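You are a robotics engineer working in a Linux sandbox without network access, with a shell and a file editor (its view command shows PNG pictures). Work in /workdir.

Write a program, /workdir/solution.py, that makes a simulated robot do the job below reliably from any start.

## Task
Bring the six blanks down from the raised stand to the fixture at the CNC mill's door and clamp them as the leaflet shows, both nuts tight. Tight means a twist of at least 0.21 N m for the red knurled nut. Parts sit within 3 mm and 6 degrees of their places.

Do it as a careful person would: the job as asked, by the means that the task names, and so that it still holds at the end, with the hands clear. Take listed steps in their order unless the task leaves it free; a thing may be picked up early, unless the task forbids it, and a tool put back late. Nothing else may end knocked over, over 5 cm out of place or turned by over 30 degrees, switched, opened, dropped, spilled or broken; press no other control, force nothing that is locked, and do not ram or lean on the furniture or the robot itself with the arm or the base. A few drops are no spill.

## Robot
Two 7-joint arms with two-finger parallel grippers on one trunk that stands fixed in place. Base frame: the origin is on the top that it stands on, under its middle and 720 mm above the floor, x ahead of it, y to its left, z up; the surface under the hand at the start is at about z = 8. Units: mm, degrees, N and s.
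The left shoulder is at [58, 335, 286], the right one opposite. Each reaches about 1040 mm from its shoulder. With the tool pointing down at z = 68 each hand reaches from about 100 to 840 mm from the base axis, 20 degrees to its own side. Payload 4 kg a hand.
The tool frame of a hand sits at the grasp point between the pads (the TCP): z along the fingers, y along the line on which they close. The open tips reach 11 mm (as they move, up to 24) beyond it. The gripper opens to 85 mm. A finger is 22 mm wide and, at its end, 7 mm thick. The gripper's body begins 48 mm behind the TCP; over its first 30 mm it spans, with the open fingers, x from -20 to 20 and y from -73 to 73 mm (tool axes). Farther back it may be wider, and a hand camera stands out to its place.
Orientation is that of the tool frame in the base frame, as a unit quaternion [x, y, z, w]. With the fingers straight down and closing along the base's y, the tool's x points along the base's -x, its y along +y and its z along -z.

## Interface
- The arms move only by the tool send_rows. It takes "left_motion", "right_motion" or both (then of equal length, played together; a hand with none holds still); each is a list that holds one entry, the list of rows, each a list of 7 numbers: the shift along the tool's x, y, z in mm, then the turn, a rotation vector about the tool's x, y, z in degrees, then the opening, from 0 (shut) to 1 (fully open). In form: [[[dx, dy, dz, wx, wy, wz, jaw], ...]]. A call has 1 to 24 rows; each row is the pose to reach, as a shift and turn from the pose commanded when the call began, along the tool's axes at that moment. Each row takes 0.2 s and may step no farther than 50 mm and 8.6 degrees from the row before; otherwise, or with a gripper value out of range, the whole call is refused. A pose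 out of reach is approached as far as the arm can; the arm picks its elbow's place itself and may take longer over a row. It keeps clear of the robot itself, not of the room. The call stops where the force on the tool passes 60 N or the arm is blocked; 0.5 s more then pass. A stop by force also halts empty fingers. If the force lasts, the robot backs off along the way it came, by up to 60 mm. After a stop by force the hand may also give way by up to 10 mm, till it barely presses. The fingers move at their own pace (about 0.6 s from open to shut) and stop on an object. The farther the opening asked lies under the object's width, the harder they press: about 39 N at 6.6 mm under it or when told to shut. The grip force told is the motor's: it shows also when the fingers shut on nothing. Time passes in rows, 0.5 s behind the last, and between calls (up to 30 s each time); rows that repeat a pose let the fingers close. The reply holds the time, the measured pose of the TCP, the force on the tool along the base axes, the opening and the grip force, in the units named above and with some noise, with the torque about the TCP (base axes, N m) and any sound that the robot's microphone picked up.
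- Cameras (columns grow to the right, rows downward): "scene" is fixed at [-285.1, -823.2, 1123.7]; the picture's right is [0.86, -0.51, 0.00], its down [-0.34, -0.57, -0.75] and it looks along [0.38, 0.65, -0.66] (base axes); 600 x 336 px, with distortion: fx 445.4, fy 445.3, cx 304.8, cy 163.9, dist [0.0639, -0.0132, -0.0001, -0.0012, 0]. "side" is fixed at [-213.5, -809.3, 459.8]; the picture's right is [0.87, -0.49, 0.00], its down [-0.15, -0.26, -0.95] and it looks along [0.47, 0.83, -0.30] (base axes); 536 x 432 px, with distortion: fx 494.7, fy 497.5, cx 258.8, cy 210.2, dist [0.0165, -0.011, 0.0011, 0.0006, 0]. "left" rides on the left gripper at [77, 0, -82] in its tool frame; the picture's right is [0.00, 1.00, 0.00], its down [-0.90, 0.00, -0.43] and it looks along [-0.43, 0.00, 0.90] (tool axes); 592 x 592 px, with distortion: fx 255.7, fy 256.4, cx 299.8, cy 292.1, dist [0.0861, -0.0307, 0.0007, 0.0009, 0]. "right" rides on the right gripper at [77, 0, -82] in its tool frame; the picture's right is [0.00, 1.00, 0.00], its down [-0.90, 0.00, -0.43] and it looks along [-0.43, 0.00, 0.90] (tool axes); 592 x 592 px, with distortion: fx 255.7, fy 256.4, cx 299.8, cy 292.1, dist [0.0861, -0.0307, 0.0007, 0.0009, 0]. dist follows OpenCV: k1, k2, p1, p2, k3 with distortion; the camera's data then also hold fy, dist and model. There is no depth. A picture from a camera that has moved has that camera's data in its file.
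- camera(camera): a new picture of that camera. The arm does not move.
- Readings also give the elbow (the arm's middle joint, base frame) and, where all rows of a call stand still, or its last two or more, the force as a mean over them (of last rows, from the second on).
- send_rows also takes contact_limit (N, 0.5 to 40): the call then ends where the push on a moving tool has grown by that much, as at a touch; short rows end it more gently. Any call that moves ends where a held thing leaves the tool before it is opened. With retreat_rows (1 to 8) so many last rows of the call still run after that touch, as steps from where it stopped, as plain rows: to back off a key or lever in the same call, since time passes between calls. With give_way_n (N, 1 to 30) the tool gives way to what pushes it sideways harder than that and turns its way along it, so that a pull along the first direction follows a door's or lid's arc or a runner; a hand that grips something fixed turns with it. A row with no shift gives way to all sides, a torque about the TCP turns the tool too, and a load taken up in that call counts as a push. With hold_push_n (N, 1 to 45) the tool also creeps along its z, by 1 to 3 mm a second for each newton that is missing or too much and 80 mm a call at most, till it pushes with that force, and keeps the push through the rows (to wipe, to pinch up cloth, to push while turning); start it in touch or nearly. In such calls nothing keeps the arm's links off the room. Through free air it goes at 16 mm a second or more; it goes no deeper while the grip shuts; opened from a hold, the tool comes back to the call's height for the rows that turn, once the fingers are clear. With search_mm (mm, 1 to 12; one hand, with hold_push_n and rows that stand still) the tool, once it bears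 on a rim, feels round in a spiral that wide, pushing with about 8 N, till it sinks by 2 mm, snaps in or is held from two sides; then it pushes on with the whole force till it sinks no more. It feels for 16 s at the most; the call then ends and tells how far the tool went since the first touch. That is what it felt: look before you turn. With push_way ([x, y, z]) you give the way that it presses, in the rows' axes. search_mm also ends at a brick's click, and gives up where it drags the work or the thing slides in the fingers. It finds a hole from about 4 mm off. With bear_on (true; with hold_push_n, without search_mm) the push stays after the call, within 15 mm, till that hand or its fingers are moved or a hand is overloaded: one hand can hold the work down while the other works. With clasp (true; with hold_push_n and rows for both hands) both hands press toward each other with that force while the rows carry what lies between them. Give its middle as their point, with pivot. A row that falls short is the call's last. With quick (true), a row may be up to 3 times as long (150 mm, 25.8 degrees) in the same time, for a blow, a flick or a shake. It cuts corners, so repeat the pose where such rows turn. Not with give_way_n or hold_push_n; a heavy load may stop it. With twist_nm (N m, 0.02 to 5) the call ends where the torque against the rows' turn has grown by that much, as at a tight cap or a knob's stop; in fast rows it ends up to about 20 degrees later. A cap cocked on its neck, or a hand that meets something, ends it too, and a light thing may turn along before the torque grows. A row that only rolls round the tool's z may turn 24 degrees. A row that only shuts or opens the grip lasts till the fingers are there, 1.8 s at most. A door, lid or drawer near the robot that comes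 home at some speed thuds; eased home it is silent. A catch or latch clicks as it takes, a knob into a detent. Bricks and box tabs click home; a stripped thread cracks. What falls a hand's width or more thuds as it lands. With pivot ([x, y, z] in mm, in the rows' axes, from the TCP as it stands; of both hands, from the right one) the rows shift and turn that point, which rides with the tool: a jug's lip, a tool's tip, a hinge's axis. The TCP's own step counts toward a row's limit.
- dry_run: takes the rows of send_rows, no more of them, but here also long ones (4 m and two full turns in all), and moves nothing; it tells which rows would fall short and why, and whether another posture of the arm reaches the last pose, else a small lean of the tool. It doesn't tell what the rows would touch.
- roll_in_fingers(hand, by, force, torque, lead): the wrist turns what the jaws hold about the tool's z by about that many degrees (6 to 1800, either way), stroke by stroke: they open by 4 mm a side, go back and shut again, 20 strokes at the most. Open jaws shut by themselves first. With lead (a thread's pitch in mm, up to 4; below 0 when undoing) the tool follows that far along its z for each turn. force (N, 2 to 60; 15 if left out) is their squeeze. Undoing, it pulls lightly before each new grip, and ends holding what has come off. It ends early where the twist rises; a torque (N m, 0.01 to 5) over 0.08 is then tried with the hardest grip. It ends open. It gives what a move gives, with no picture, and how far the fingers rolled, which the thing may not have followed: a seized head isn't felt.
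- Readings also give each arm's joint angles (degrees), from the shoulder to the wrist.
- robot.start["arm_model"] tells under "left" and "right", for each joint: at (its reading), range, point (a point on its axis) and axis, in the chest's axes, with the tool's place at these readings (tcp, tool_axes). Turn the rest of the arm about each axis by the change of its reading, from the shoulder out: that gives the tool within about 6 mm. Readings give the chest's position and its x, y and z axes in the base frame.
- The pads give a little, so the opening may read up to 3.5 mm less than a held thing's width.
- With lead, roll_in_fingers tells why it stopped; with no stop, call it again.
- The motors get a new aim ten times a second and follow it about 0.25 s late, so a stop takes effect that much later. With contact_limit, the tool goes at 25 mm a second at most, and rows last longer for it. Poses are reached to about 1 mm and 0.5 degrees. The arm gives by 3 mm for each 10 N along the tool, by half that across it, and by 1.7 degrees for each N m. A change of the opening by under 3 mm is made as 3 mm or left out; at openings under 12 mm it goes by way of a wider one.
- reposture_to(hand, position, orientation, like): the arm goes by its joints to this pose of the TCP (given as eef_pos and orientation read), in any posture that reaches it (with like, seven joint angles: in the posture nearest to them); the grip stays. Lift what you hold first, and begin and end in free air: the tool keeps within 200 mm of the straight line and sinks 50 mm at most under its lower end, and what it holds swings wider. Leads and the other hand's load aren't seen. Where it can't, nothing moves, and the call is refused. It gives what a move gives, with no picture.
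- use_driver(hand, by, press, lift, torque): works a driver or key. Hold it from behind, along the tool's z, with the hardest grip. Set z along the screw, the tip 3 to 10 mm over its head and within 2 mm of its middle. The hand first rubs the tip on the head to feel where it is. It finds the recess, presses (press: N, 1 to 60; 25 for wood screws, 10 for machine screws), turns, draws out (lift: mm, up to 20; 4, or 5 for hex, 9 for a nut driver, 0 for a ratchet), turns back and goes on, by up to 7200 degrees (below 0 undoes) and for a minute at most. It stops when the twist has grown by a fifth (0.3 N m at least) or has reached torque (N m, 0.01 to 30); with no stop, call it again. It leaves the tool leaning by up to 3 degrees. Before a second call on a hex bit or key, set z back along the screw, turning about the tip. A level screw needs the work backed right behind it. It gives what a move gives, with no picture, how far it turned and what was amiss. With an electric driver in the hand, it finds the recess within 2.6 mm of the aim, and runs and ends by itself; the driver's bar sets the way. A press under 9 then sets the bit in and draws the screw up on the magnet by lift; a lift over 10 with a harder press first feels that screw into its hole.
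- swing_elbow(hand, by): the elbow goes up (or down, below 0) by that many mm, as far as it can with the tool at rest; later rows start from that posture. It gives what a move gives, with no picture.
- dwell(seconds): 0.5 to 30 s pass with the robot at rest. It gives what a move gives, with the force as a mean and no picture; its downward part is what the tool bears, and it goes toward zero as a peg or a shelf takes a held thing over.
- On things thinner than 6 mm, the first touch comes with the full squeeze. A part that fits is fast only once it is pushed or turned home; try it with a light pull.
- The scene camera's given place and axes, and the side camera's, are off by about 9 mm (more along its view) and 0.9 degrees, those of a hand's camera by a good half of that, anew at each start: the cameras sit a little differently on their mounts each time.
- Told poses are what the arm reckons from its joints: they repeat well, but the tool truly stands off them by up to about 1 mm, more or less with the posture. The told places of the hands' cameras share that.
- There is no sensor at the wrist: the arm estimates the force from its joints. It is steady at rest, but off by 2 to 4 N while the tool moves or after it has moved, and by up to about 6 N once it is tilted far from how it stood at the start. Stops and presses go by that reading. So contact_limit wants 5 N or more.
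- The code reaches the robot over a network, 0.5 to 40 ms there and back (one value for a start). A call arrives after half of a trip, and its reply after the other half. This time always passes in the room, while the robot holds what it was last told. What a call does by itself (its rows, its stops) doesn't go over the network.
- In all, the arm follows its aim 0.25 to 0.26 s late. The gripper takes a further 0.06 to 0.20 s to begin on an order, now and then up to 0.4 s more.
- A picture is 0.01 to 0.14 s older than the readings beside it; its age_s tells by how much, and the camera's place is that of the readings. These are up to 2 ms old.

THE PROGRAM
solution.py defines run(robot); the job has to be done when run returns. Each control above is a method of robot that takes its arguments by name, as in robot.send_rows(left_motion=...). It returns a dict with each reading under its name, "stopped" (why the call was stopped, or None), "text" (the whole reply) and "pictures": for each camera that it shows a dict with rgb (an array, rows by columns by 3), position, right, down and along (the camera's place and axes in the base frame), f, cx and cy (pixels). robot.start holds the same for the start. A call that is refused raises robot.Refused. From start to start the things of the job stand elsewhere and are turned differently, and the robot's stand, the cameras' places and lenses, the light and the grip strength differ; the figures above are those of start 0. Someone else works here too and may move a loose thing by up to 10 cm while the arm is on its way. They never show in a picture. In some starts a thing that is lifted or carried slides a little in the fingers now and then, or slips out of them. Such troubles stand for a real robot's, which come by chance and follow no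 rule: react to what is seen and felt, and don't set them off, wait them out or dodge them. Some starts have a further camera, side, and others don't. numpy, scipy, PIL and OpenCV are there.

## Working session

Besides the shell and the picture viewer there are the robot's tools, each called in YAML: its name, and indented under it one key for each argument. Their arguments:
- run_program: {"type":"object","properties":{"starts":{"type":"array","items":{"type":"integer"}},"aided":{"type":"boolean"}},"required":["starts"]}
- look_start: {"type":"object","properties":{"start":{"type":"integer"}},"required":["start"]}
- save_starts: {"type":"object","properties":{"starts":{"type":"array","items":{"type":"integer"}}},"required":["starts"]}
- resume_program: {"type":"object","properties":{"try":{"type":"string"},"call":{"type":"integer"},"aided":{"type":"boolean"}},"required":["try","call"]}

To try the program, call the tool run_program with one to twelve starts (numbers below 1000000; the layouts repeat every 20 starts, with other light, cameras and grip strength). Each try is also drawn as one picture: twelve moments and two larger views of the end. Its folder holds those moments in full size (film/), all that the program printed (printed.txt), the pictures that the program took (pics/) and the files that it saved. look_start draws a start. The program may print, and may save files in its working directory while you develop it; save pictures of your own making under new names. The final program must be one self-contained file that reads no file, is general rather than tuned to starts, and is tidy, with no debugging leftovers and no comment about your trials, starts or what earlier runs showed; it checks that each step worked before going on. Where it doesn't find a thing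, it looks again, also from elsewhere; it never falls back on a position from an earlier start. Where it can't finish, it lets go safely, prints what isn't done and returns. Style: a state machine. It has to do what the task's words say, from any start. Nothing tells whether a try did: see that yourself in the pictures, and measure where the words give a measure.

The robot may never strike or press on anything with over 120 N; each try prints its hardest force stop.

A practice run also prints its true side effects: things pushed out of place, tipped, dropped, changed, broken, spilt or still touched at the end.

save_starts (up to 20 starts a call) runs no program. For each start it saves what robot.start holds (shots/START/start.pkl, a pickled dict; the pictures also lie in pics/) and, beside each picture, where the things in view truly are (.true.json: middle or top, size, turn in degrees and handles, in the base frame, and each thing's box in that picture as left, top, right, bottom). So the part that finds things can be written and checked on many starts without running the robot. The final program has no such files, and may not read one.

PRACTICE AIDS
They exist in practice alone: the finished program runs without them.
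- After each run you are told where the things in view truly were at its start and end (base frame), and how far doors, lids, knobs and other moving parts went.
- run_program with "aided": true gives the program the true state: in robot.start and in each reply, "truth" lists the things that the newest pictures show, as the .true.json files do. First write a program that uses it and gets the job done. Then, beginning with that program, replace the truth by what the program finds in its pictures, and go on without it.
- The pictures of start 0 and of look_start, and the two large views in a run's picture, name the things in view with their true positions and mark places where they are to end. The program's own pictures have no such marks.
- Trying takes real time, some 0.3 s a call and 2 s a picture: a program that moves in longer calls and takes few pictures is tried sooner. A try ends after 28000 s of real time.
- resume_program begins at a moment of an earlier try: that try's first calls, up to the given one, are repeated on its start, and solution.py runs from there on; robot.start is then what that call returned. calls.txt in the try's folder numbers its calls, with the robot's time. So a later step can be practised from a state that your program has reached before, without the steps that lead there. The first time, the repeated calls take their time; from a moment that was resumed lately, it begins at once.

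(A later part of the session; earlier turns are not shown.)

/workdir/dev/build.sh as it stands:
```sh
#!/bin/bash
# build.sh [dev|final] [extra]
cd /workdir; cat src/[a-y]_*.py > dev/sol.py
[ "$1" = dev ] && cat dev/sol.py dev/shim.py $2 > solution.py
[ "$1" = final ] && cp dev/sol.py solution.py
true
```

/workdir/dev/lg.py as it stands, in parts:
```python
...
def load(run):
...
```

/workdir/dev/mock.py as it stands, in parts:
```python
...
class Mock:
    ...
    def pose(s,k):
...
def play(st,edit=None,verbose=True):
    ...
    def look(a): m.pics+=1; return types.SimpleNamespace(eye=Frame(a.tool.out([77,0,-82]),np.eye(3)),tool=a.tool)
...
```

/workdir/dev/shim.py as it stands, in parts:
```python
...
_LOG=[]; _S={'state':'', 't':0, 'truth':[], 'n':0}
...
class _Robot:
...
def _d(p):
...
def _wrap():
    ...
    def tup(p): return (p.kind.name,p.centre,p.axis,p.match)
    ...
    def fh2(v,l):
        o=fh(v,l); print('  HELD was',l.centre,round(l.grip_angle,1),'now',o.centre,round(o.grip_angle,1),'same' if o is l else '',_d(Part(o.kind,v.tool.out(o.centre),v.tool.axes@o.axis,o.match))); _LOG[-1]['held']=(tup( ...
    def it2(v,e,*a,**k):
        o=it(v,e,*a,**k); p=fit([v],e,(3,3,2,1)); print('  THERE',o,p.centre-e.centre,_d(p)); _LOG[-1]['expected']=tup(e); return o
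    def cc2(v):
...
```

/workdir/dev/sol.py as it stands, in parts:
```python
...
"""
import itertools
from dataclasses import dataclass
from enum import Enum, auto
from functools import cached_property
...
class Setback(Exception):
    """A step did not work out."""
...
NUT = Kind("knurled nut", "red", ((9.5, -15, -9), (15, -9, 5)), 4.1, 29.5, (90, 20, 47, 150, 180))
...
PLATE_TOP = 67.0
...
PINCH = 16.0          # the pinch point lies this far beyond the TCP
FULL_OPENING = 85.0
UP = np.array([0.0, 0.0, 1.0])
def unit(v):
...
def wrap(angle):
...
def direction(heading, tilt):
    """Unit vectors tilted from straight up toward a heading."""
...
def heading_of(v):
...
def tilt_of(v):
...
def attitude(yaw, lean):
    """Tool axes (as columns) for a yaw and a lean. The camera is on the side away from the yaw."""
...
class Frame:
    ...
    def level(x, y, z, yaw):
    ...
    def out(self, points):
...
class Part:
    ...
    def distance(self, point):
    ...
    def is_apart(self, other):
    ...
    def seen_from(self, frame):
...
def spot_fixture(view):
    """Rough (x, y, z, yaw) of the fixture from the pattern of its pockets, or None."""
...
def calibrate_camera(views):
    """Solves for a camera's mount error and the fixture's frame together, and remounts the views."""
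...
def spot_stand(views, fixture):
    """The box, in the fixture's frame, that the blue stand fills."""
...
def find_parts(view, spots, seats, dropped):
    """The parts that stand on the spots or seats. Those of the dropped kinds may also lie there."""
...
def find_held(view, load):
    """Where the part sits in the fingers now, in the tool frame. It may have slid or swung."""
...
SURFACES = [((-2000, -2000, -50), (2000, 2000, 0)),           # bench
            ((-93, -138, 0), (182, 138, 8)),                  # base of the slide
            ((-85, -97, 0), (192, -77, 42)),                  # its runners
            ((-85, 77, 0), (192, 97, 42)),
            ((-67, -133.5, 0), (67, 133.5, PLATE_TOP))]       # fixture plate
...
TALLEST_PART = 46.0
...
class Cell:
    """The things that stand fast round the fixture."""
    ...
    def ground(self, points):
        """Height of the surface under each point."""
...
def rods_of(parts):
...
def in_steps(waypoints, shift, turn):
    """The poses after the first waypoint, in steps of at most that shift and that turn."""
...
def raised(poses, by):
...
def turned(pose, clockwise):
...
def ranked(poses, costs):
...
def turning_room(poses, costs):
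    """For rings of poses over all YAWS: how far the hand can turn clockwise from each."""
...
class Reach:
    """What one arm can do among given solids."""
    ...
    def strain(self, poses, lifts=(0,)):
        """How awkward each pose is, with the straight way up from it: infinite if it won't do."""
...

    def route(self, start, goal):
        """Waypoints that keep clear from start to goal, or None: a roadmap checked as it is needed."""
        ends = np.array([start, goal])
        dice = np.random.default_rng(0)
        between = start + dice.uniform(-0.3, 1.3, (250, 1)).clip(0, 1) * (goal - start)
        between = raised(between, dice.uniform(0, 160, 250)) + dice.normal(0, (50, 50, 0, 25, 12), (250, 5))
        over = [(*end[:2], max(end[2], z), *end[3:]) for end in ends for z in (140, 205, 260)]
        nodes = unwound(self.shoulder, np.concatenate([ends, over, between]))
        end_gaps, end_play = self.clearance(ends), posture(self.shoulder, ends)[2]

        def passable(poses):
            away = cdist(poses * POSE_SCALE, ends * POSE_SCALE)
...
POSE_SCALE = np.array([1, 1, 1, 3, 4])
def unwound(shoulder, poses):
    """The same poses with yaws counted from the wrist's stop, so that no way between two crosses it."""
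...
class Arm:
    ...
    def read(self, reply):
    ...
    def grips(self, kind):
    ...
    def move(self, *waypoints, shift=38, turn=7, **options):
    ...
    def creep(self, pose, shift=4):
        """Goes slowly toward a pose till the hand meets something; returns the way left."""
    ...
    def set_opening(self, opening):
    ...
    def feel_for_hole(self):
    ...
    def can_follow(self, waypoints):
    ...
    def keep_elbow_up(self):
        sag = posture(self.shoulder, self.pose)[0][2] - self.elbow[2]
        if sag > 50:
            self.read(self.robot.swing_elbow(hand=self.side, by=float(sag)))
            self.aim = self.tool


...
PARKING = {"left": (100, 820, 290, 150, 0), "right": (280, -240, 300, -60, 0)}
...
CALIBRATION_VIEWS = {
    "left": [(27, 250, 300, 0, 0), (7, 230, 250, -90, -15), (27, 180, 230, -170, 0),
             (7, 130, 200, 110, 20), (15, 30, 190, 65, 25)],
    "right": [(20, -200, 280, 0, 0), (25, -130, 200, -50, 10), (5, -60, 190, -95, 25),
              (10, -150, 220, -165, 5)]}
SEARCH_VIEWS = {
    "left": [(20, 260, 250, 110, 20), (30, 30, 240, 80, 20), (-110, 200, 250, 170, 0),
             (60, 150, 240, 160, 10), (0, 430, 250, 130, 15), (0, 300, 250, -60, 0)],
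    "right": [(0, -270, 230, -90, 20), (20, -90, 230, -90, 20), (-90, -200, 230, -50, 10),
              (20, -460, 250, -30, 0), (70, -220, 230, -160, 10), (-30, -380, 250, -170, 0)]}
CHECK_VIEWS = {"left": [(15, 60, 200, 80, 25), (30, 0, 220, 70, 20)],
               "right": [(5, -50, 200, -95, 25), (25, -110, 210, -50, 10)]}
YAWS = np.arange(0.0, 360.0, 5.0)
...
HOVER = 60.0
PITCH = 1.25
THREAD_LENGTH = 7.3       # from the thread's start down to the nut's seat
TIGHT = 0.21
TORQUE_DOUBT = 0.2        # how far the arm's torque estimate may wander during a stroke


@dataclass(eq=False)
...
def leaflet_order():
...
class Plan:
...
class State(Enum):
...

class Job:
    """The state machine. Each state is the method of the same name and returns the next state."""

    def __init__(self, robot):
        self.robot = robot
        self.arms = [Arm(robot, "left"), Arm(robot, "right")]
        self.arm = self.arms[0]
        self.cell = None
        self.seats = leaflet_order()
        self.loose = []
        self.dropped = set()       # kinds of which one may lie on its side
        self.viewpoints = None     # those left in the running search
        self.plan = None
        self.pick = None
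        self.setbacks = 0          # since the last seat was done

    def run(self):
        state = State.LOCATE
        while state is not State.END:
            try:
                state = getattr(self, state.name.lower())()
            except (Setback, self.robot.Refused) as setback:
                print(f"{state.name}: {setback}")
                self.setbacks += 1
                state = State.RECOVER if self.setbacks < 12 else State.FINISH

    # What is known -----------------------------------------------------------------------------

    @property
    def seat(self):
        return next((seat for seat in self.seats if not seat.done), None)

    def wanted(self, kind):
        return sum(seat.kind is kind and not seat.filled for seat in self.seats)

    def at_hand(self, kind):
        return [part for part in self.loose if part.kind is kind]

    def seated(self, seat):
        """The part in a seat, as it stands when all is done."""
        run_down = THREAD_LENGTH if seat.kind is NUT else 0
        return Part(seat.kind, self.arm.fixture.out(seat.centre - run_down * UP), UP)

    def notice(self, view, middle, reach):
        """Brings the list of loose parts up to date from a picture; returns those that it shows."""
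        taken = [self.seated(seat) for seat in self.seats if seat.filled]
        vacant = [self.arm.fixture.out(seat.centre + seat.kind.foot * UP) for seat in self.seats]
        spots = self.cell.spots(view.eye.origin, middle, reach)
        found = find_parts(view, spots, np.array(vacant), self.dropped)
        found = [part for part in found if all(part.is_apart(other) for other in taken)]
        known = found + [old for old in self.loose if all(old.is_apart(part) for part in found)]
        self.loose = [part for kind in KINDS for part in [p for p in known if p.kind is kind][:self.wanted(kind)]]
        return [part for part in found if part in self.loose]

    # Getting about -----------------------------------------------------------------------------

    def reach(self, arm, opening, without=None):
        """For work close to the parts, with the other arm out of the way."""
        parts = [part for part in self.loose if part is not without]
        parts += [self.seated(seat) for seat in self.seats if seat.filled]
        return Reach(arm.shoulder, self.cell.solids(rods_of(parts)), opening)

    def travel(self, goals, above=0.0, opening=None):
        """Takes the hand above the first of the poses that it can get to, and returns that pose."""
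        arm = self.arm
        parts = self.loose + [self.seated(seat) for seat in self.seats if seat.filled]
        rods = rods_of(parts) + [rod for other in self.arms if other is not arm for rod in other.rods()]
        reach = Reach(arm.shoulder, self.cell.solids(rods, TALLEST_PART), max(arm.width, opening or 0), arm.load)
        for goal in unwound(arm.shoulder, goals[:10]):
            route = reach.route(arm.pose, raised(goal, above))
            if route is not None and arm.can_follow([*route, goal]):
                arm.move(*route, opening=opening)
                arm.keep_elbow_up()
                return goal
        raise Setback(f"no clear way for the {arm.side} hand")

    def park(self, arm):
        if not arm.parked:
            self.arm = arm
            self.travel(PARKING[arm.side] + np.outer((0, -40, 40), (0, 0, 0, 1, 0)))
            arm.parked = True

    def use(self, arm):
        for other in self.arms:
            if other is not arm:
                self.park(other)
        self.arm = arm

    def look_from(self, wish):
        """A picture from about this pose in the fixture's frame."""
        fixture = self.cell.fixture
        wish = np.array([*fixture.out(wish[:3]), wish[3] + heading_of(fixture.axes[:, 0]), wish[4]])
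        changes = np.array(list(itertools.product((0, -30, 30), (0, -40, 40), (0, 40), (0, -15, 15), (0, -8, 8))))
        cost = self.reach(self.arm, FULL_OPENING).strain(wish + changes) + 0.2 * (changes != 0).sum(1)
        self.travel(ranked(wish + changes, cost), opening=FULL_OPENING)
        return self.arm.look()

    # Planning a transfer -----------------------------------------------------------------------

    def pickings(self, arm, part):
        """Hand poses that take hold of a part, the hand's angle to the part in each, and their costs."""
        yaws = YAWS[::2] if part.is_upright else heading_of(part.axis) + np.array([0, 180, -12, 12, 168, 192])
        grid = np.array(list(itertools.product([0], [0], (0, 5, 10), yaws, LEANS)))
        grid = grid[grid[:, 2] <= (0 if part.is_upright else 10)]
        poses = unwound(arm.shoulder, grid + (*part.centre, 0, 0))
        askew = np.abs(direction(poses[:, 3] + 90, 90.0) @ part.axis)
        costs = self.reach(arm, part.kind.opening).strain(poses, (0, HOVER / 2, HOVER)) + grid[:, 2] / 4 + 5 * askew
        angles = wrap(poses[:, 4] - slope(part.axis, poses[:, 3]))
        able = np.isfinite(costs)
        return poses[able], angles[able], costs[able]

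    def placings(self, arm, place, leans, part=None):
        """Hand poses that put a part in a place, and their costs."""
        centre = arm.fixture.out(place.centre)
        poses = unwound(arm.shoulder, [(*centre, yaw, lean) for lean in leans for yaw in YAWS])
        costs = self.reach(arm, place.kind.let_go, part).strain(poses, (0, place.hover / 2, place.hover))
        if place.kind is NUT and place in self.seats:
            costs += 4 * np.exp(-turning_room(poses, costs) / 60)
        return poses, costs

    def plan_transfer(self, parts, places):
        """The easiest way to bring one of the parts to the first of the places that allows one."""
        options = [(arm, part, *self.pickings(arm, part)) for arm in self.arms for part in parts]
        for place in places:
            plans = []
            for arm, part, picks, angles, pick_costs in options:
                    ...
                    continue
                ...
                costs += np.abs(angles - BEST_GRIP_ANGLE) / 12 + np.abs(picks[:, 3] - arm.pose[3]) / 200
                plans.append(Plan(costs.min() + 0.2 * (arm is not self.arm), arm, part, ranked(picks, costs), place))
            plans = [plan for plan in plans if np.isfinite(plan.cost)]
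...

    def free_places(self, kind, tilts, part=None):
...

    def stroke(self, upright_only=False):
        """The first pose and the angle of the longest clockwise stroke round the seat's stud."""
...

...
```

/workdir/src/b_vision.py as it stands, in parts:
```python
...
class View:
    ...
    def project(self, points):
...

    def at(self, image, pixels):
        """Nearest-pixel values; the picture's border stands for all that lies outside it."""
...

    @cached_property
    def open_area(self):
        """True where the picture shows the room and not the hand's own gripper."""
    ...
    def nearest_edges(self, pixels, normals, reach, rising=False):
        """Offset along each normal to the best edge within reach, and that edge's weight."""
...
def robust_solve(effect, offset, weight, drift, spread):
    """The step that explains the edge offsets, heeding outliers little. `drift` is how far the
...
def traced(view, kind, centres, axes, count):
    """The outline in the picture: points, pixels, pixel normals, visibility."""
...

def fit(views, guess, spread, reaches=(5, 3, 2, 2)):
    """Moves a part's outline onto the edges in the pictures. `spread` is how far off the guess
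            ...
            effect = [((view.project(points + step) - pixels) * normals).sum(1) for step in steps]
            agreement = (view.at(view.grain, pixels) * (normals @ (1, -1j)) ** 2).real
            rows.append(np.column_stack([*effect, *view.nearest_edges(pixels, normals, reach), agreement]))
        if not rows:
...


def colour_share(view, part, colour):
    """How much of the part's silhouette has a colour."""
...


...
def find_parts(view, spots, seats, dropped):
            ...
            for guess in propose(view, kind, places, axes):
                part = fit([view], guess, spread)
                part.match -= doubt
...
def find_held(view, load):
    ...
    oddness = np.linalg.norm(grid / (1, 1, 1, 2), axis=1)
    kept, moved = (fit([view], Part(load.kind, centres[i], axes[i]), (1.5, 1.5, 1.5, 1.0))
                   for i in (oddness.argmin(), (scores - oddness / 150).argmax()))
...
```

```bash
cd /workdir && cp -r src src_009 && python3 - <<'EOF'
import re
def sub(f,a,b):
    s=open(f).read(); assert s.count(a)==1,(f,a,s.count(a)); open(f,'w').write(s.replace(a,b))
def between(f,a,b,new):
    s=open(f).read(); i=s.index(a); j=s.index(b,i) if b else len(s); open(f,'w').write(s[:i]+new+s[j:])
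V='src/b_vision.py'
between(V,'def fit(','def colour_share','''def fit(view, guess, spread):
    """Moves a part's outline onto the picture's edges. `spread` is how far off the guess may be:
    along x, y and z, and in tilt. The outline may also swell a little, as chamfers blur it."""
    part = Part(guess.kind, guess.centre, guess.axis)
    hinge = direction(heading_of(part.axis) + 90.0, 90.0)
    hinges = np.array([hinge, np.cross(part.axis, hinge)])
    spread, drift = np.array([*spread, spread[-1], 0.4]), np.zeros(6)
    for reach in (5, 3, 2, 2):
        *trace, visible = traced(view, part.kind, part.centre[None], part.axis[None], 48)
        seen = visible & view.at(view.open_area, trace[1])
        if seen.sum() < 0.3 * visible.sum():
            return Part(guess.kind, guess.centre, guess.axis)
        points, pixels, normals = (values[seen] for values in trace)
        levers = points - part.centre
        steps = [*np.eye(3), *np.cross(np.radians(hinges)[:, None], levers),
                 unit(levers - np.outer(levers @ part.axis, part.axis))]
        effect = np.column_stack([((view.project(points + step) - pixels) * normals).sum(1)
                                  for step in steps])
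        offset, weight = view.nearest_edges(pixels, normals, reach)
        change, miss = robust_solve(effect, offset, weight, drift, spread)
        drift[:5] += change[:5]
        part.centre = guess.centre + drift[:3]
        part.axis = Rotation.from_rotvec(change[3:5] @ hinges, degrees=True).apply(part.axis)
        part.match = np.mean((weight > 0.15) & (np.abs(miss) < 1) & (view.agreement(pixels, normals) > 0.1))
    return part


''')
sub(V,'''    @cached_property
    def busy(''','''    def agreement(self, pixels, normals):
        """Near 1 where a clear edge runs across the normal, near -1 where it runs along it."""
        return (self.at(self.grain, pixels) * (normals @ (1, -1j)) ** 2).real

    @cached_property
    def busy(''')
sub(V,'''    agreement = (view.at(view.grain, pixels) * (normals @ (1, -1j)) ** 2).real
    return (agreement * seen)''','''    return (view.agreement(pixels, normals) * seen)''')
sub(V,'part = fit([view], guess, spread)','part = fit(view, guess, spread)')
between(V,'    kept, moved = (fit([view]',None,'''    kept, moved = (fit(view, Part(load.kind, centres[i], axes[i]), (1.5, 1.5, 1.5, 0.4)).seen_from(view.tool)
                   for i in (oddness.argmin(), (scores - oddness / 150).argmax()))
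    best = moved if moved.match > kept.match + 0.08 else kept
    return best if best.match > 0.4 and best.distance(load.centre) > 1.2 else load


def is_there(views, expected):
    """Whether pictures from at least two sides show the part where it is expected."""
    weight, pull = np.zeros((3, 3)), np.zeros(3)
    for view in views:
        part = fit(view, expected, (3, 3, 1, 1))
        if part.match > 0.45 and tilt_of(part.axis) < 5:
            sight = unit(part.centre - view.eye.origin)
            across = np.eye(3) - np.outer(sight, sight)
            weight += across
            pull += across @ (part.centre - expected.centre)
    if np.linalg.eigvalsh(weight)[0] < 0.025:
        return False
    off = np.linalg.solve(weight, pull)
    return np.hypot(*off[:2]) < 3 and abs(off[2]) < 5
''')
EOF
cat dev/mock.py
```

```text
from t6 import *
import sys, types, io, contextlib
class Mock:
    class Refused(Exception): pass
    def __init__(s,st,edit=None):
        s.start=load(st); s.cell,s.parts=world(st)
        if edit: edit(s)
        s.tool={k:Frame(np.array(s.start[k+'_eef_pos']),Rotation.from_quat(s.start[k+'_orientation']).as_matrix()) for k in SH}
        s.w={k:85. for k in SH}; s.held={k:None for k in SH}; s.t=0; s.calls=0; s.turn={}; s.pics=0; s.minplay=99
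    def pose(s,k):
        a=s.tool[k]; yaw=heading_of(a.axes[:,1])-90; return np.array([*a.out(16*UP),yaw,slope(-a.axes[:,2],yaw)])
    def reply(s,stop=None):
        r={'stopped':stop,'text':''}
        for k in SH: r.update({k+'_eef_pos':s.tool[k].origin,k+'_orientation':Rotation.from_matrix(s.tool[k].axes).as_quat(),k+'_width':s.w[k],k+'_elbow':posture(SH[k],s.pose(k))[0],k+'_ft_force':np.zeros(3)})
        return r
    def dry_run(s,**k): return {'text':'ok'}
    def dwell(s,seconds): s.t+=seconds; return s.reply()
    def send_rows(s,**kw):
        k='left' if 'left_motion' in kw else 'right'; rows=np.array(kw[k+'_motion'][0]); f=s.tool[k]; s.calls+=1; s.t+=.5
        assert len(rows)<=24
        for r in rows:
            s.t+=.2
            n=Frame(f.out(r[:3]),f.axes@Rotation.from_rotvec(r[3:6],degrees=True).as_matrix()); o=s.tool[k]
            d=Rotation.from_matrix(o.axes.T@n.axes).as_rotvec(degrees=True)
            assert np.linalg.norm(n.origin-o.origin)<50 and (np.linalg.norm(d)<8.6 or (np.linalg.norm(d[:2])<.05 and abs(d[2])<24)),(d,n.origin-o.origin)
            assert 0<=r[6]<=1
            if s.held[k] and s.turn.get(s.held[k][0],0)>20 and r[6]==0 and n.origin[2]>o.origin[2]+.5: n=o
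            s.tool[k]=n
            if r[6]>0: s.held[k]=None; s.w[k]=r[6]*85
            elif not s.held[k]:
                p=min(s.parts,key=lambda p:p.distance(n.out(16*UP))); s.w[k]=0
                if p.distance(n.out(16*UP))<14: s.held[k]=(p,p.seen_from(n)); s.w[k]=p.kind.width
            if s.held[k]:
                p,l=s.held[k]; p.centre=n.out(l.centre); p.axis=n.axes@l.axis
                if p.kind is NUT and 115<p.centre[2]<138 and s.cell.ground(p.centre)==67:
                    s.turn[p]=s.turn.get(p,0)+np.linalg.norm(d)
                    if s.turn[p]>2200 and 'twist_nm' in kw: return s.reply('the torque grew')
        return s.reply()
def play(st,edit=None,verbose=True):
    m=Mock(st,edit)
    def look(a): m.pics+=1; return types.SimpleNamespace(eye=Frame(a.tool.out([77,0,-82]),np.eye(3)),tool=a.tool)
    sol.Arm.look=look
    sol.spot_fixture=lambda v:np.array([*m.cell.fixture.origin,0])
    sol.calibrate_camera=lambda v:(np.zeros(6),m.cell.fixture)
    sol.spot_stand=lambda *a:m.cell.surfaces[-1]
    sol.find_parts=lambda v,spots,*a:[Part(p.kind,p.centre.copy(),p.axis.copy(),1) for p in m.parts if len(spots) and np.linalg.norm(spots[:,:2]-p.centre[:2],axis=1).min()<5]
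    sol.find_held=lambda v,l:l
    sol.is_there=lambda v,e:True
    J=Job(m); log=[]
    for name in ('grip','lower','tighten','search'):
        def w(f=getattr(J,name),name=name):
            p=J.arm.pose
            log.append(f"{name[0]}{J.arm.side[0].upper()}({p[0]:.0f},{p[1]:.0f} y{wrap(p[3]):.0f} l{p[4]:.0f})" if name!='tighten' else 'stroke%s/%d'%(J.stroke()[0][3:],J.stroke()[1])); return f()
        setattr(J,name,w)
    t=time.time(); o=io.StringIO()
    with contextlib.redirect_stdout(o): J.run()
    msg=[l for l in o.getvalue().split('\n') if l and not l.startswith('pull')]
    if verbose: print(st,len(m.parts),f'cpu {time.time()-t:.0f} sim {m.t:.0f} calls {m.calls} pics {m.pics}',msg,'\n    ',' '.join(log))
    return J,m,msg,log
if __name__=='__main__':
    for st in sys.argv[1:]: play(int(st))
```

```bash
cd /workdir && cat > dev/ed.py <<'EOF'
def sub(f,a,b):
    s=open(f).read(); assert s.count(a)==1,(f,a,s.count(a)); open(f,'w').write(s.replace(a,b))
def between(f,a,b,new):
    s=open(f).read(); assert s.count(a)==1,(f,a,s.count(a)); i=s.index(a); j=s.index(b,i) if b else len(s); open(f,'w').write(s[:i]+new+s[j:])
A,V,S,D,J=('/workdir/src/'+n+'.py' for n in ('a_head','b_vision','c_space','d_arm','e_job'))
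EOF
cd dev && python3 - <<'EOF'
from ed import *
sub(J,'''TORQUE_DOUBT = 0.2        # how far the arm's torque estimate may wander during a stroke
''','''TORQUE_DOUBT = 0.2        # how far the arm's torque estimate may wander during a stroke
PATIENCE = 14             # setbacks at one seat before the job is given up
''')
between(J,'class Job:','    # Planning a transfer','''class Job:
    """The state machine. Each state is the method of the same name and returns the next state."""

    def __init__(self, robot):
        self.troubles = (Setback, robot.Refused)
        self.arms = [Arm(robot, "left"), Arm(robot, "right")]
        self.arm = self.arms[0]
        self.cell = None
        self.seats = leaflet_order()
        self.loose = []            # parts seen outside their seats, the surest first
        self.dropped = set()       # kinds of which one may lie on its side
        self.viewpoints = None     # those left in the running search
        self.plan = None
        self.pick = None           # the hand pose of the next grip
        self.tried = []            # picks set out for since the last seat was done
        self.setbacks = 0          # since the last seat was done

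    def run(self):
        state = State.LOCATE
        while state is not State.END:
            try:
                state = getattr(self, state.name.lower())()
            except self.troubles as setback:
                print(f"{state.name}: {setback}")
                self.setbacks += 1
                state = State.RECOVER if self.setbacks < PATIENCE + 4 else State.FINISH

    # What is known -----------------------------------------------------------------------------

    @property
    def seat(self):
        return next((seat for seat in self.seats if not seat.done), None)

    def wanted(self, kind):
        return sum(seat.kind is kind and not seat.filled for seat in self.seats)

    def at_hand(self, kind):
        return [part for part in self.loose if part.kind is kind][:self.wanted(kind)]

    def seated(self, seat):
        """The part in a seat, as it stands when all is done."""
        run_down = THREAD_LENGTH if seat.kind is NUT else 0
        return Part(seat.kind, self.arm.fixture.out(seat.centre - run_down * UP), UP)

    def all_seated(self):
        return [self.seated(seat) for seat in self.seats if seat.filled]

    def notice(self, view, middle, reach):
        """Brings the list of loose parts up to date from a picture; returns those that it shows."""
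        seats = np.array([self.arm.fixture.out(seat.centre + seat.kind.foot * UP) for seat in self.seats])
        spots = self.cell.spots(view.eye.origin, middle, reach)
        found = [part for part in find_parts(view, spots, seats, self.dropped)
                 if all(part.is_apart(other) for other in self.all_seated())]
        for part in found:
            for old in [old for old in self.loose if not old.is_apart(part)]:
                self.loose.remove(old)
                if old.kind is part.kind:
                    part.match = max(part.match, old.match)
        self.loose = sorted(self.loose + found, key=lambda part: -part.match)
        self.loose = [part for part in self.loose if part.match > 0.7 or part in self.at_hand(part.kind)]
        return found

    def lose(self, kind):
        """Such a part may now be anywhere and lie any way, so the next search starts afresh."""
        self.dropped.add(kind)
        self.viewpoints = None

    # Getting about -----------------------------------------------------------------------------

    def reach(self, arm, opening, without=None):
        """For work close to the parts, with the other arm out of the way."""
        parts = [part for part in self.loose if part is not without] + self.all_seated()
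        return Reach(arm.shoulder, self.cell.solids(rods_of(parts)), opening)

    def travel(self, goals, above=0.0, opening=None):
        """Takes the hand above the first of the poses that it can get to, and returns that pose."""
        arm = self.arm
        rods = rods_of(self.loose + self.all_seated())
        rods += [rod for other in self.arms if other is not arm for rod in other.rods()]
        solids = self.cell.solids(rods, TALLEST_PART)
        reach = Reach(arm.shoulder, solids, max(arm.width, opening or 0), arm.load)
        for goal in unwound(arm.shoulder, goals[:10]):
            route = reach.route(arm.pose, raised(goal, above), seed=self.setbacks)
            if route is not None and arm.can_follow([*route, goal]):
                arm.move(*route, opening=opening)
                arm.keep_elbow_up()
                return goal
        raise Setback(f"no clear way for the {arm.side} hand")

    def park(self, arm):
        if not arm.parked:
            self.arm = arm
            self.travel(PARKING[arm.side] + np.outer((0, -40, 40), (0, 0, 0, 1, 0)))
            arm.parked = True

    def use(self, arm):
        for other in self.arms:
            if other is not arm:
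                self.park(other)
        self.arm = arm

    def look_from(self, wish):
        """A picture from about this hand pose."""
        changes = np.array(list(itertools.product((0, -30, 30), (0, -40, 40), (0, 40), (0, -15, 15), (0, -8, 8))))
        cost = self.reach(self.arm, FULL_OPENING).strain(wish + changes) + 0.2 * (changes != 0).sum(1)
        self.travel(ranked(wish + changes, cost), opening=FULL_OPENING)
        return self.arm.look()

    def in_base_frame(self, poses):
        """Hand poses that are given in the fixture's frame."""
        poses, fixture = np.array(poses, float), self.cell.fixture
        return np.column_stack([fixture.out(poses[:, :3]), poses[:, 3:] + (heading_of(fixture.axes[:, 0]), 0)])

''')
sub(J,'''                plans.append(Plan(costs''','''                for pick in self.tried:
                    costs += 1.5 * np.exp(-np.linalg.norm((picks - pick) * POSE_SCALE, axis=1) / 150)
                plans.append(Plan(costs''')
between(J,'    def stroke(',None,'''    # Turning a nut -----------------------------------------------------------------------------

    def best_stroke(self):
        """The first pose and the angle of a long, easy clockwise stroke round the seat's stud."""
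        centre = self.seated(self.seat).centre
        poses = [(*centre, yaw, lean) for lean in (0, 10, 15, 20, 25, 30) for yaw in YAWS]
        poses = unwound(self.arm.shoulder, poses)
        costs = self.reach(self.arm, NUT.opening).strain(poses)
        room = turning_room(poses, np.where(costs < costs.min() + 0.5, costs, np.inf))
        best = np.argmax(room * np.where(poses[:, 4] == 0, 1.8, 1))
        if room[best] < 20:
            raise Setback("no room to turn the nut")
        angle = min(room[best], 150)
        return turned(poses[best], (room[best] - angle) / 2), angle

    def twist(self, start, angle, torque, pace):
        """One stroke at the nut: open, go back, grip, turn. True if it ended at that torque."""
        arm = self.arm
        poses = np.concatenate([[arm.pose], in_steps([arm.pose, start], 10, 8), [start] * 3])
        arm.play(poses, [NUT.let_go + 3] * (len(poses) - 1) + [0], keep_aim=True)
        if not arm.grips(NUT):
            self.seat.filled = False
            self.lose(NUT)
            raise Setback("the nut is not on its stud")
        return "torque" in (arm.move(turned(start, angle), turn=pace, keep_aim=True, twist_nm=torque) or "")

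    # The states --------------------------------------------------------------------------------

    def locate(self):
        for attempt, arm in itertools.product(range(3), self.arms):
            if attempt:
                arm.move(arm.pose + (min(200 - arm.pose[0], 0), 0, 0, 0, 0))
                arm.move(turned(arm.pose, 70))
            rough = spot_fixture(arm.look())
            if rough is not None:
                self.cell = Cell(Frame.level(*rough[:2], 0, rough[3]), [each.shoulder for each in self.arms])
                return State.CALIBRATE
        print("The fixture is not in sight.")
        return State.FINISH

    def calibrate(self):
        views = []
        for arm in self.arms:
            self.use(arm)
            wishes = raised(self.in_base_frame(CALIBRATION_VIEWS[arm.side]), 15.0 * (self.setbacks % 4))
            own = [self.look_from(wish) for wish in wishes]
            arm.mount, arm.fixture = calibrate_camera(own)
            views += own
        self.cell = Cell(self.arms[0].fixture, [arm.shoulder for arm in self.arms])
        self.cell.surfaces.append(spot_stand(views, self.cell.fixture))
        for view in sorted(views, key=lambda view: -view.eye.origin[2]):
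            self.notice(view, view.eye.origin, 0.7 * view.eye.origin[2])
        self.use(self.arms[0])
        return State.CHOOSE

    def choose(self):
        seat = self.seat
        if seat is None or self.setbacks >= PATIENCE:
            return State.FINISH
        parts = self.at_hand(seat.kind)
        for part in parts:
            if part.kind is NUT and not part.is_apart(self.seated(seat)):
                self.loose.remove(part)
                seat.filled = True
        if seat.filled:
            return State.RUN_DOWN if seat.kind is NUT else State.CHECK
        if len(parts) < self.wanted(seat.kind) and self.viewpoints != []:
            return State.SEARCH
        astray = [part for part in parts if not part.is_upright or self.cell.ground(part.middle) == PLATE_TOP]
        for group in [[part] for part in astray] + [parts] + [[part] for part in parts if part not in astray]:
            places = [seat]
            if len(group) == 1:
                lying = seat.kind.lying_tilt
                tilts = (0, lying, -lying) if tilt_of(group[0].axis) > 125 else (0,)
                places += self.free_places(seat.kind, tilts, group[0])
            self.plan = self.plan_transfer(group, places)
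            if self.plan:
                return State.APPROACH
        self.loose = [part for part in self.loose if part not in parts]
        self.lose(seat.kind)
        self.setbacks += 3
        raise Setback(f"no {seat.kind.name} is in sight and in reach")

    def search(self):
        if self.viewpoints is None:
            self.viewpoints = sorted(
                ((arm, wish) for arm in self.arms for wish in self.in_base_frame(SEARCH_VIEWS[arm.side])),
                key=lambda view: (view[0] is not self.arm, np.linalg.norm((view[1] - self.arm.pose)[:3])))
        arm, wish = self.viewpoints.pop(0)
        self.use(arm)
        view = self.look_from(wish)
        self.notice(view, view.eye.origin, 330)
        return State.CHOOSE

    def approach(self):
        plan, kind = self.plan, self.plan.part.kind
        self.tried.append(plan.picks[0])
        self.use(plan.arm)
        pick = self.travel(plan.picks, HOVER, kind.opening)
        self.loose.remove(plan.part)
        for part in self.notice(self.arm.look(), pick, 130):
            shift = part.centre - plan.part.centre
            if part.kind is kind and np.linalg.norm(shift) < 15 and part.axis @ plan.part.axis > 0.99:
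                plan.part, self.pick = part, pick + (*shift, 0, 0)
                if np.isfinite(self.reach(self.arm, kind.opening).strain(self.pick[None], (0, 20))[0]):
                    return State.GRIP
        raise Setback(f"the {kind.name} is not as it was last seen")

    def grip(self):
        arm, part = self.arm, self.plan.part
        self.loose = [other for other in self.loose if other is not part]
        arm.move(raised(self.pick, 45))
        if arm.creep(self.pick, shift=5) > 3:
            raise Setback("the fingers met something")
        arm.set_opening(0)
        if not arm.grips(part.kind):
            raise Setback(f"the fingers did not shut on the {part.kind.name}")
        arm.load = part.seen_from(arm.tool)
        arm.load.centre[1] = 0
        arm.move(raised(self.pick, HOVER), shift=15)
        return State.CARRY

    def carry(self):
        arm, place = self.arm, self.plan.place
        poses, costs = self.placings(arm, place, [wrap(arm.load.grip_angle + place.tilt)])
        self.travel(ranked(poses, costs + np.abs(poses[:, 3] - arm.pose[3]) / 150), place.hover)
        return State.LOWER

    def lower(self):
        arm, place = self.arm, self.plan.place
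        arm.load = find_held(arm.look(), arm.load)
        yaw, lean = arm.pose[3], wrap(arm.load.grip_angle + place.tilt)
        if abs(lean - arm.pose[4]) > 6:
            raise Setback(f"the {place.kind.name} has turned in the fingers")
        pinch = arm.fixture.out(place.centre) + attitude(yaw, lean) @ (PINCH * UP - arm.load.centre)
        target = np.array([*pinch, yaw, lean])
        arm.move(raised(target, place.entry + 12), shift=20)
        arm.move(raised(target, place.entry + 6))
        arm.creep(raised(target, -2), shift=3 if place.entry > 5 else 1.5)
        slack = np.clip(place.entry / 3, 1.6, 6)
        if place.entry and arm.pose[2] > target[2] + slack:
            arm.feel_for_hole()
            arm.creep(raised(arm.pose, min(target[2] - 2 - arm.pose[2], -0.5)), shift=3)
            if arm.pose[2] > target[2] + 7:
                raise Setback(f"the {place.kind.name} does not go home")
        return State.START_THREAD if place is self.seat and place.kind is NUT else State.RELEASE

    def start_thread(self):
        arm = self.arm
        poses = np.array([turned(arm.pose, angle) for angle in YAWS[::-1]])
        room = turning_room(poses, self.reach(arm, NUT.let_go).strain(poses))[-1]
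        arm.move(turned(arm.pose, np.clip(room - 5, 0, 90)))
        before = arm.pose[2]
        arm.move(raised(arm.pose, 4.5))
        if arm.pose[2] > before + 2.5:
            raise Setback("the nut has not caught the thread")
        arm.move(raised(arm.pose, -3))
        arm.load, self.seat.filled = None, True
        arm.set_opening(NUT.let_go + 3)
        arm.move(raised(arm.pose, 25))
        return State.RUN_DOWN

    def run_down(self):
        arm = self.arm
        self.pick, angle = self.best_stroke()
        self.travel([self.pick], 35, NUT.let_go + 3)
        if arm.creep(self.pick, shift=5) > 3:
            raise Setback("the fingers met something")
        to_turn, stops = 360 * (THREAD_LENGTH / PITCH + 1), 0
        while to_turn > 0 and stops < 2:
            stops = stops + 1 if self.twist(self.pick, angle, 0.3, pace=8) else 0
            to_turn -= self.pick[3] - arm.pose[3]
        return State.TIGHTEN

    def tighten(self):
        """Tight is what stops three slow strokes in a row. A weak grip gets a smaller margin."""
        felt = 0
        for attempt in range(14):
            torque = TIGHT + TORQUE_DOUBT / (1 if attempt < 6 else 2)
            felt = felt + 1 if self.twist(turned(self.pick, 7 * (attempt % 4)), 35, torque, pace=2.5) else 0
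            if felt == 3:
                self.plan.place = self.seat
                return State.RELEASE
        raise Setback("the nut does not come tight")

    def release(self):
        arm, place = self.arm, self.plan.place
        arm.load, place.filled = None, True
        arm.set_opening(place.kind.let_go)
        arm.move(raised(arm.pose, HOVER), shift=15)
        arm.set_opening(place.kind.opening)
        if place is self.seat:
            return State.CHECK
        self.lose(place.kind)
        self.notice(arm.look(), arm.pose, 100)
        return State.CHOOSE

    def check(self):
        """Looks at the part just put in and, after the last of its shape, at all of them."""
        arm, seat = self.arm, self.seat
        alike = [other for other in self.seats if other.kind.drums == seat.kind.drums]
        unseen = alike if all(other.filled for other in alike) else [seat]
        drawn_back = raised(arm.pose, 20) + (*80 * direction(arm.pose[3], 90.0), 0, 0)
        views = [arm.look()]
        for wish in [drawn_back, *self.in_base_frame(CHECK_VIEWS[arm.side])]:
            views.append(self.look_from(wish))
            unseen = [other for other in unseen if not is_there(views, self.seated(other))]
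            if not unseen:
                seat.done, self.setbacks, self.viewpoints, self.tried = True, 0, None, []
                self.dropped = {part.kind for part in self.loose if not part.is_upright}
                return State.CHOOSE
        for other in unseen:
            other.filled = other.done = False
            self.lose(other.kind)
        raise Setback("not seen in place: " + "; ".join(other.name for other in unseen))

    def recover(self):
        arm = self.arm
        if self.cell is None or self.cell.surfaces == SURFACES:
            return State.CALIBRATE if self.cell else State.LOCATE
        if arm.load and not arm.grips(arm.load.kind):
            self.lose(arm.load.kind)
            arm.load = None
        if not arm.load and arm.opening == 0:
            arm.set_opening(min(max(self.seat.kind.let_go, arm.width + 5), FULL_OPENING))
        lift = (115 if arm.load else 90) - (arm.pose[2] - self.cell.ground(arm.pose[:3]))
        if lift > 5:
            arm.move(raised(arm.pose, lift), shift=15)
        if not arm.load:
            arm.set_opening(FULL_OPENING)
            self.notice(arm.look(), arm.pose, 150)
            return State.CHOOSE
        if self.setbacks % 3 == 0 or self.setbacks >= PATIENCE:
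            places = self.free_places(arm.load.kind, (0,)) or [self.plan.place]
            self.plan.place = places[self.setbacks // 3 % len(places)]
        return State.CARRY

    def finish(self):
        for arm in sorted(self.arms, key=lambda arm: arm is not self.arm) if self.cell else []:
            with suppress(*self.troubles):
                if arm.load:
                    arm.creep(raised(arm.pose, -arm.pose[2]))
            with suppress(*self.troubles):
                arm.load = None
                if arm.opening == 0:
                    arm.set_opening(min(arm.width + 8, FULL_OPENING))
                    arm.move(raised(arm.pose, HOVER), shift=15)
                self.park(arm)
        missing = "; ".join(seat.name for seat in self.seats if not seat.done)
        print(f"Not done: {missing}." if missing else "The fixture is loaded and both nuts are tight.")
        return State.END


def run(robot):
    Job(robot).run()
''')
sub(A,'import itertools\n','import itertools\nfrom contextlib import suppress\n')
sub(S,'def route(self, start, goal):','def route(self, start, goal, seed):')
sub(S,'default_rng(0)','default_rng(seed)')
sub(D,'''        if sag > 50:
            self.read(self.robot.swing_elbow(hand=self.side, by=float(sag)))''','''        if sag > 40:
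            self.read(self.robot.swing_elbow(hand=self.side, by=float(sag)))''')
sub('shim.py','''o=it(v,e,*a,**k); p=fit([v],e,(3,3,2,1)); print('  THERE',o,p.centre-e.centre,_d(p)); _LOG[-1]['expected']=tup(e); return o''',
'''o=it(v,e,*a,**k); ps=[fit(x,e,(3,3,1,1)) for x in v]; W=np.eye(3)*1e-6; b=np.zeros(3)
        for x,p in zip(v,ps):
            if p.match>.45: s=unit(p.centre-x.eye.origin); A=np.eye(3)-np.outer(s,s); W+=A; b+=A@(p.centre-e.centre)
        print('  THERE',o,np.linalg.solve(W,b),'eig%.3f'%np.linalg.eigvalsh(W)[0],' '.join(f'm{p.match:.2f}t{tilt_of(p.axis):.0f}' for p in ps),_d(e)); _LOG[-1]['expected']=tup(e); return o''')
sub('shim.py',"""v.tool.axes@o.axis,o.match)));""","""v.tool.axes@o.axis,o.match)),'' if o is l else 'PRIOR '+_d(Part(l.kind,v.tool.out(l.centre),v.tool.axes@l.axis,0)));""")
sub('mock.py',"(J.stroke()[0][3:],J.stroke()[1])","(J.best_stroke()[0][3:],J.best_stroke()[1])")
EOF
cd .. && bash dev/build.sh dev && cd dev && timeout 550 python3 mock.py 0 5 16
```

```text
0 10 cpu 17 sim 581 calls 237 pics 50 ['The fixture is loaded and both nuts are tight.'] 
     gR(204,457 y-80 l25) lR(195,285 y-80 l25) gL(276,525 y110 l25) lL(249,316 y75 l25) gL(204,593 y100 l25) lL(195,347 y55 l25) gL(276,593 y160 l25) lL(195,153 y-130 l25) gR(276,457 y-110 l25) lR(249,184 y-180 l25) gL(204,525 y110 l25) lL(195,215 y35 l25) gR(152,88 y-60 l25) lR(213,316 y-60 l25) gR(287,87 y-80 l25) lR(213,184 y-60 l25) gR(65,89 y10 l20) lR(213,316 y-15 l20) stroke[275.   0.]/150 gR(299,-152 y-80 l20) lR(213,184 y-80 l20) stroke[327.5   0. ]/150
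5 10 cpu 10 sim 576 calls 238 pics 50 ['The fixture is loaded and both nuts are tight.'] 
     gL(276,575 y120 l25) lL(195,335 y55 l25) gL(204,507 y90 l25) lL(249,366 y75 l25) gL(204,643 y100 l25) lL(195,397 y80 l25) gL(276,643 y170 l25) lL(195,203 y-110 l25) gL(204,575 y-60 l25) lL(249,234 y-70 l25) gL(276,507 y-70 l20) lL(195,265 y-65 l20) gR(200,-41 y-50 l25) lR(213,366 y-60 l25) gR(361,107 y-180 l45) lR(213,234 y-170 l45) gR(140,92 y-40 l25) lR(213,366 y-40 l25) stroke[325.  10.]/130 gR(247,79 y-60 l25) lR(213,234 y-50 l25) stroke[330.   0.]/150
16 10 cpu 9 sim 597 calls 262 pics 50 ['The fixture is loaded and both nuts are tight.'] 
     gL(276,625 y120 l25) lL(195,385 y65 l25) gL(204,557 y100 l25) lL(249,416 y75 l25) gL(204,693 y110 l25) lL(195,447 y105 l25) gL(276,693 y-180 l25) lL(195,253 y-85 l25) gL(204,625 y-60 l25) lL(249,284 y-70 l25) gL(276,557 y-90 l25) lL(195,315 y-55 l25) gR(242,162 y-60 l25) lR(213,416 y-60 l25) gR(317,83 y-90 l25) lR(213,284 y-90 l25) gR(232,-25 y-50 l25) lR(213,416 y-50 l25) stroke[295.  15.]/75 gR(167,166 y-40 l25) lR(213,284 y-40 l25) stroke[277.5   0. ]/150
```

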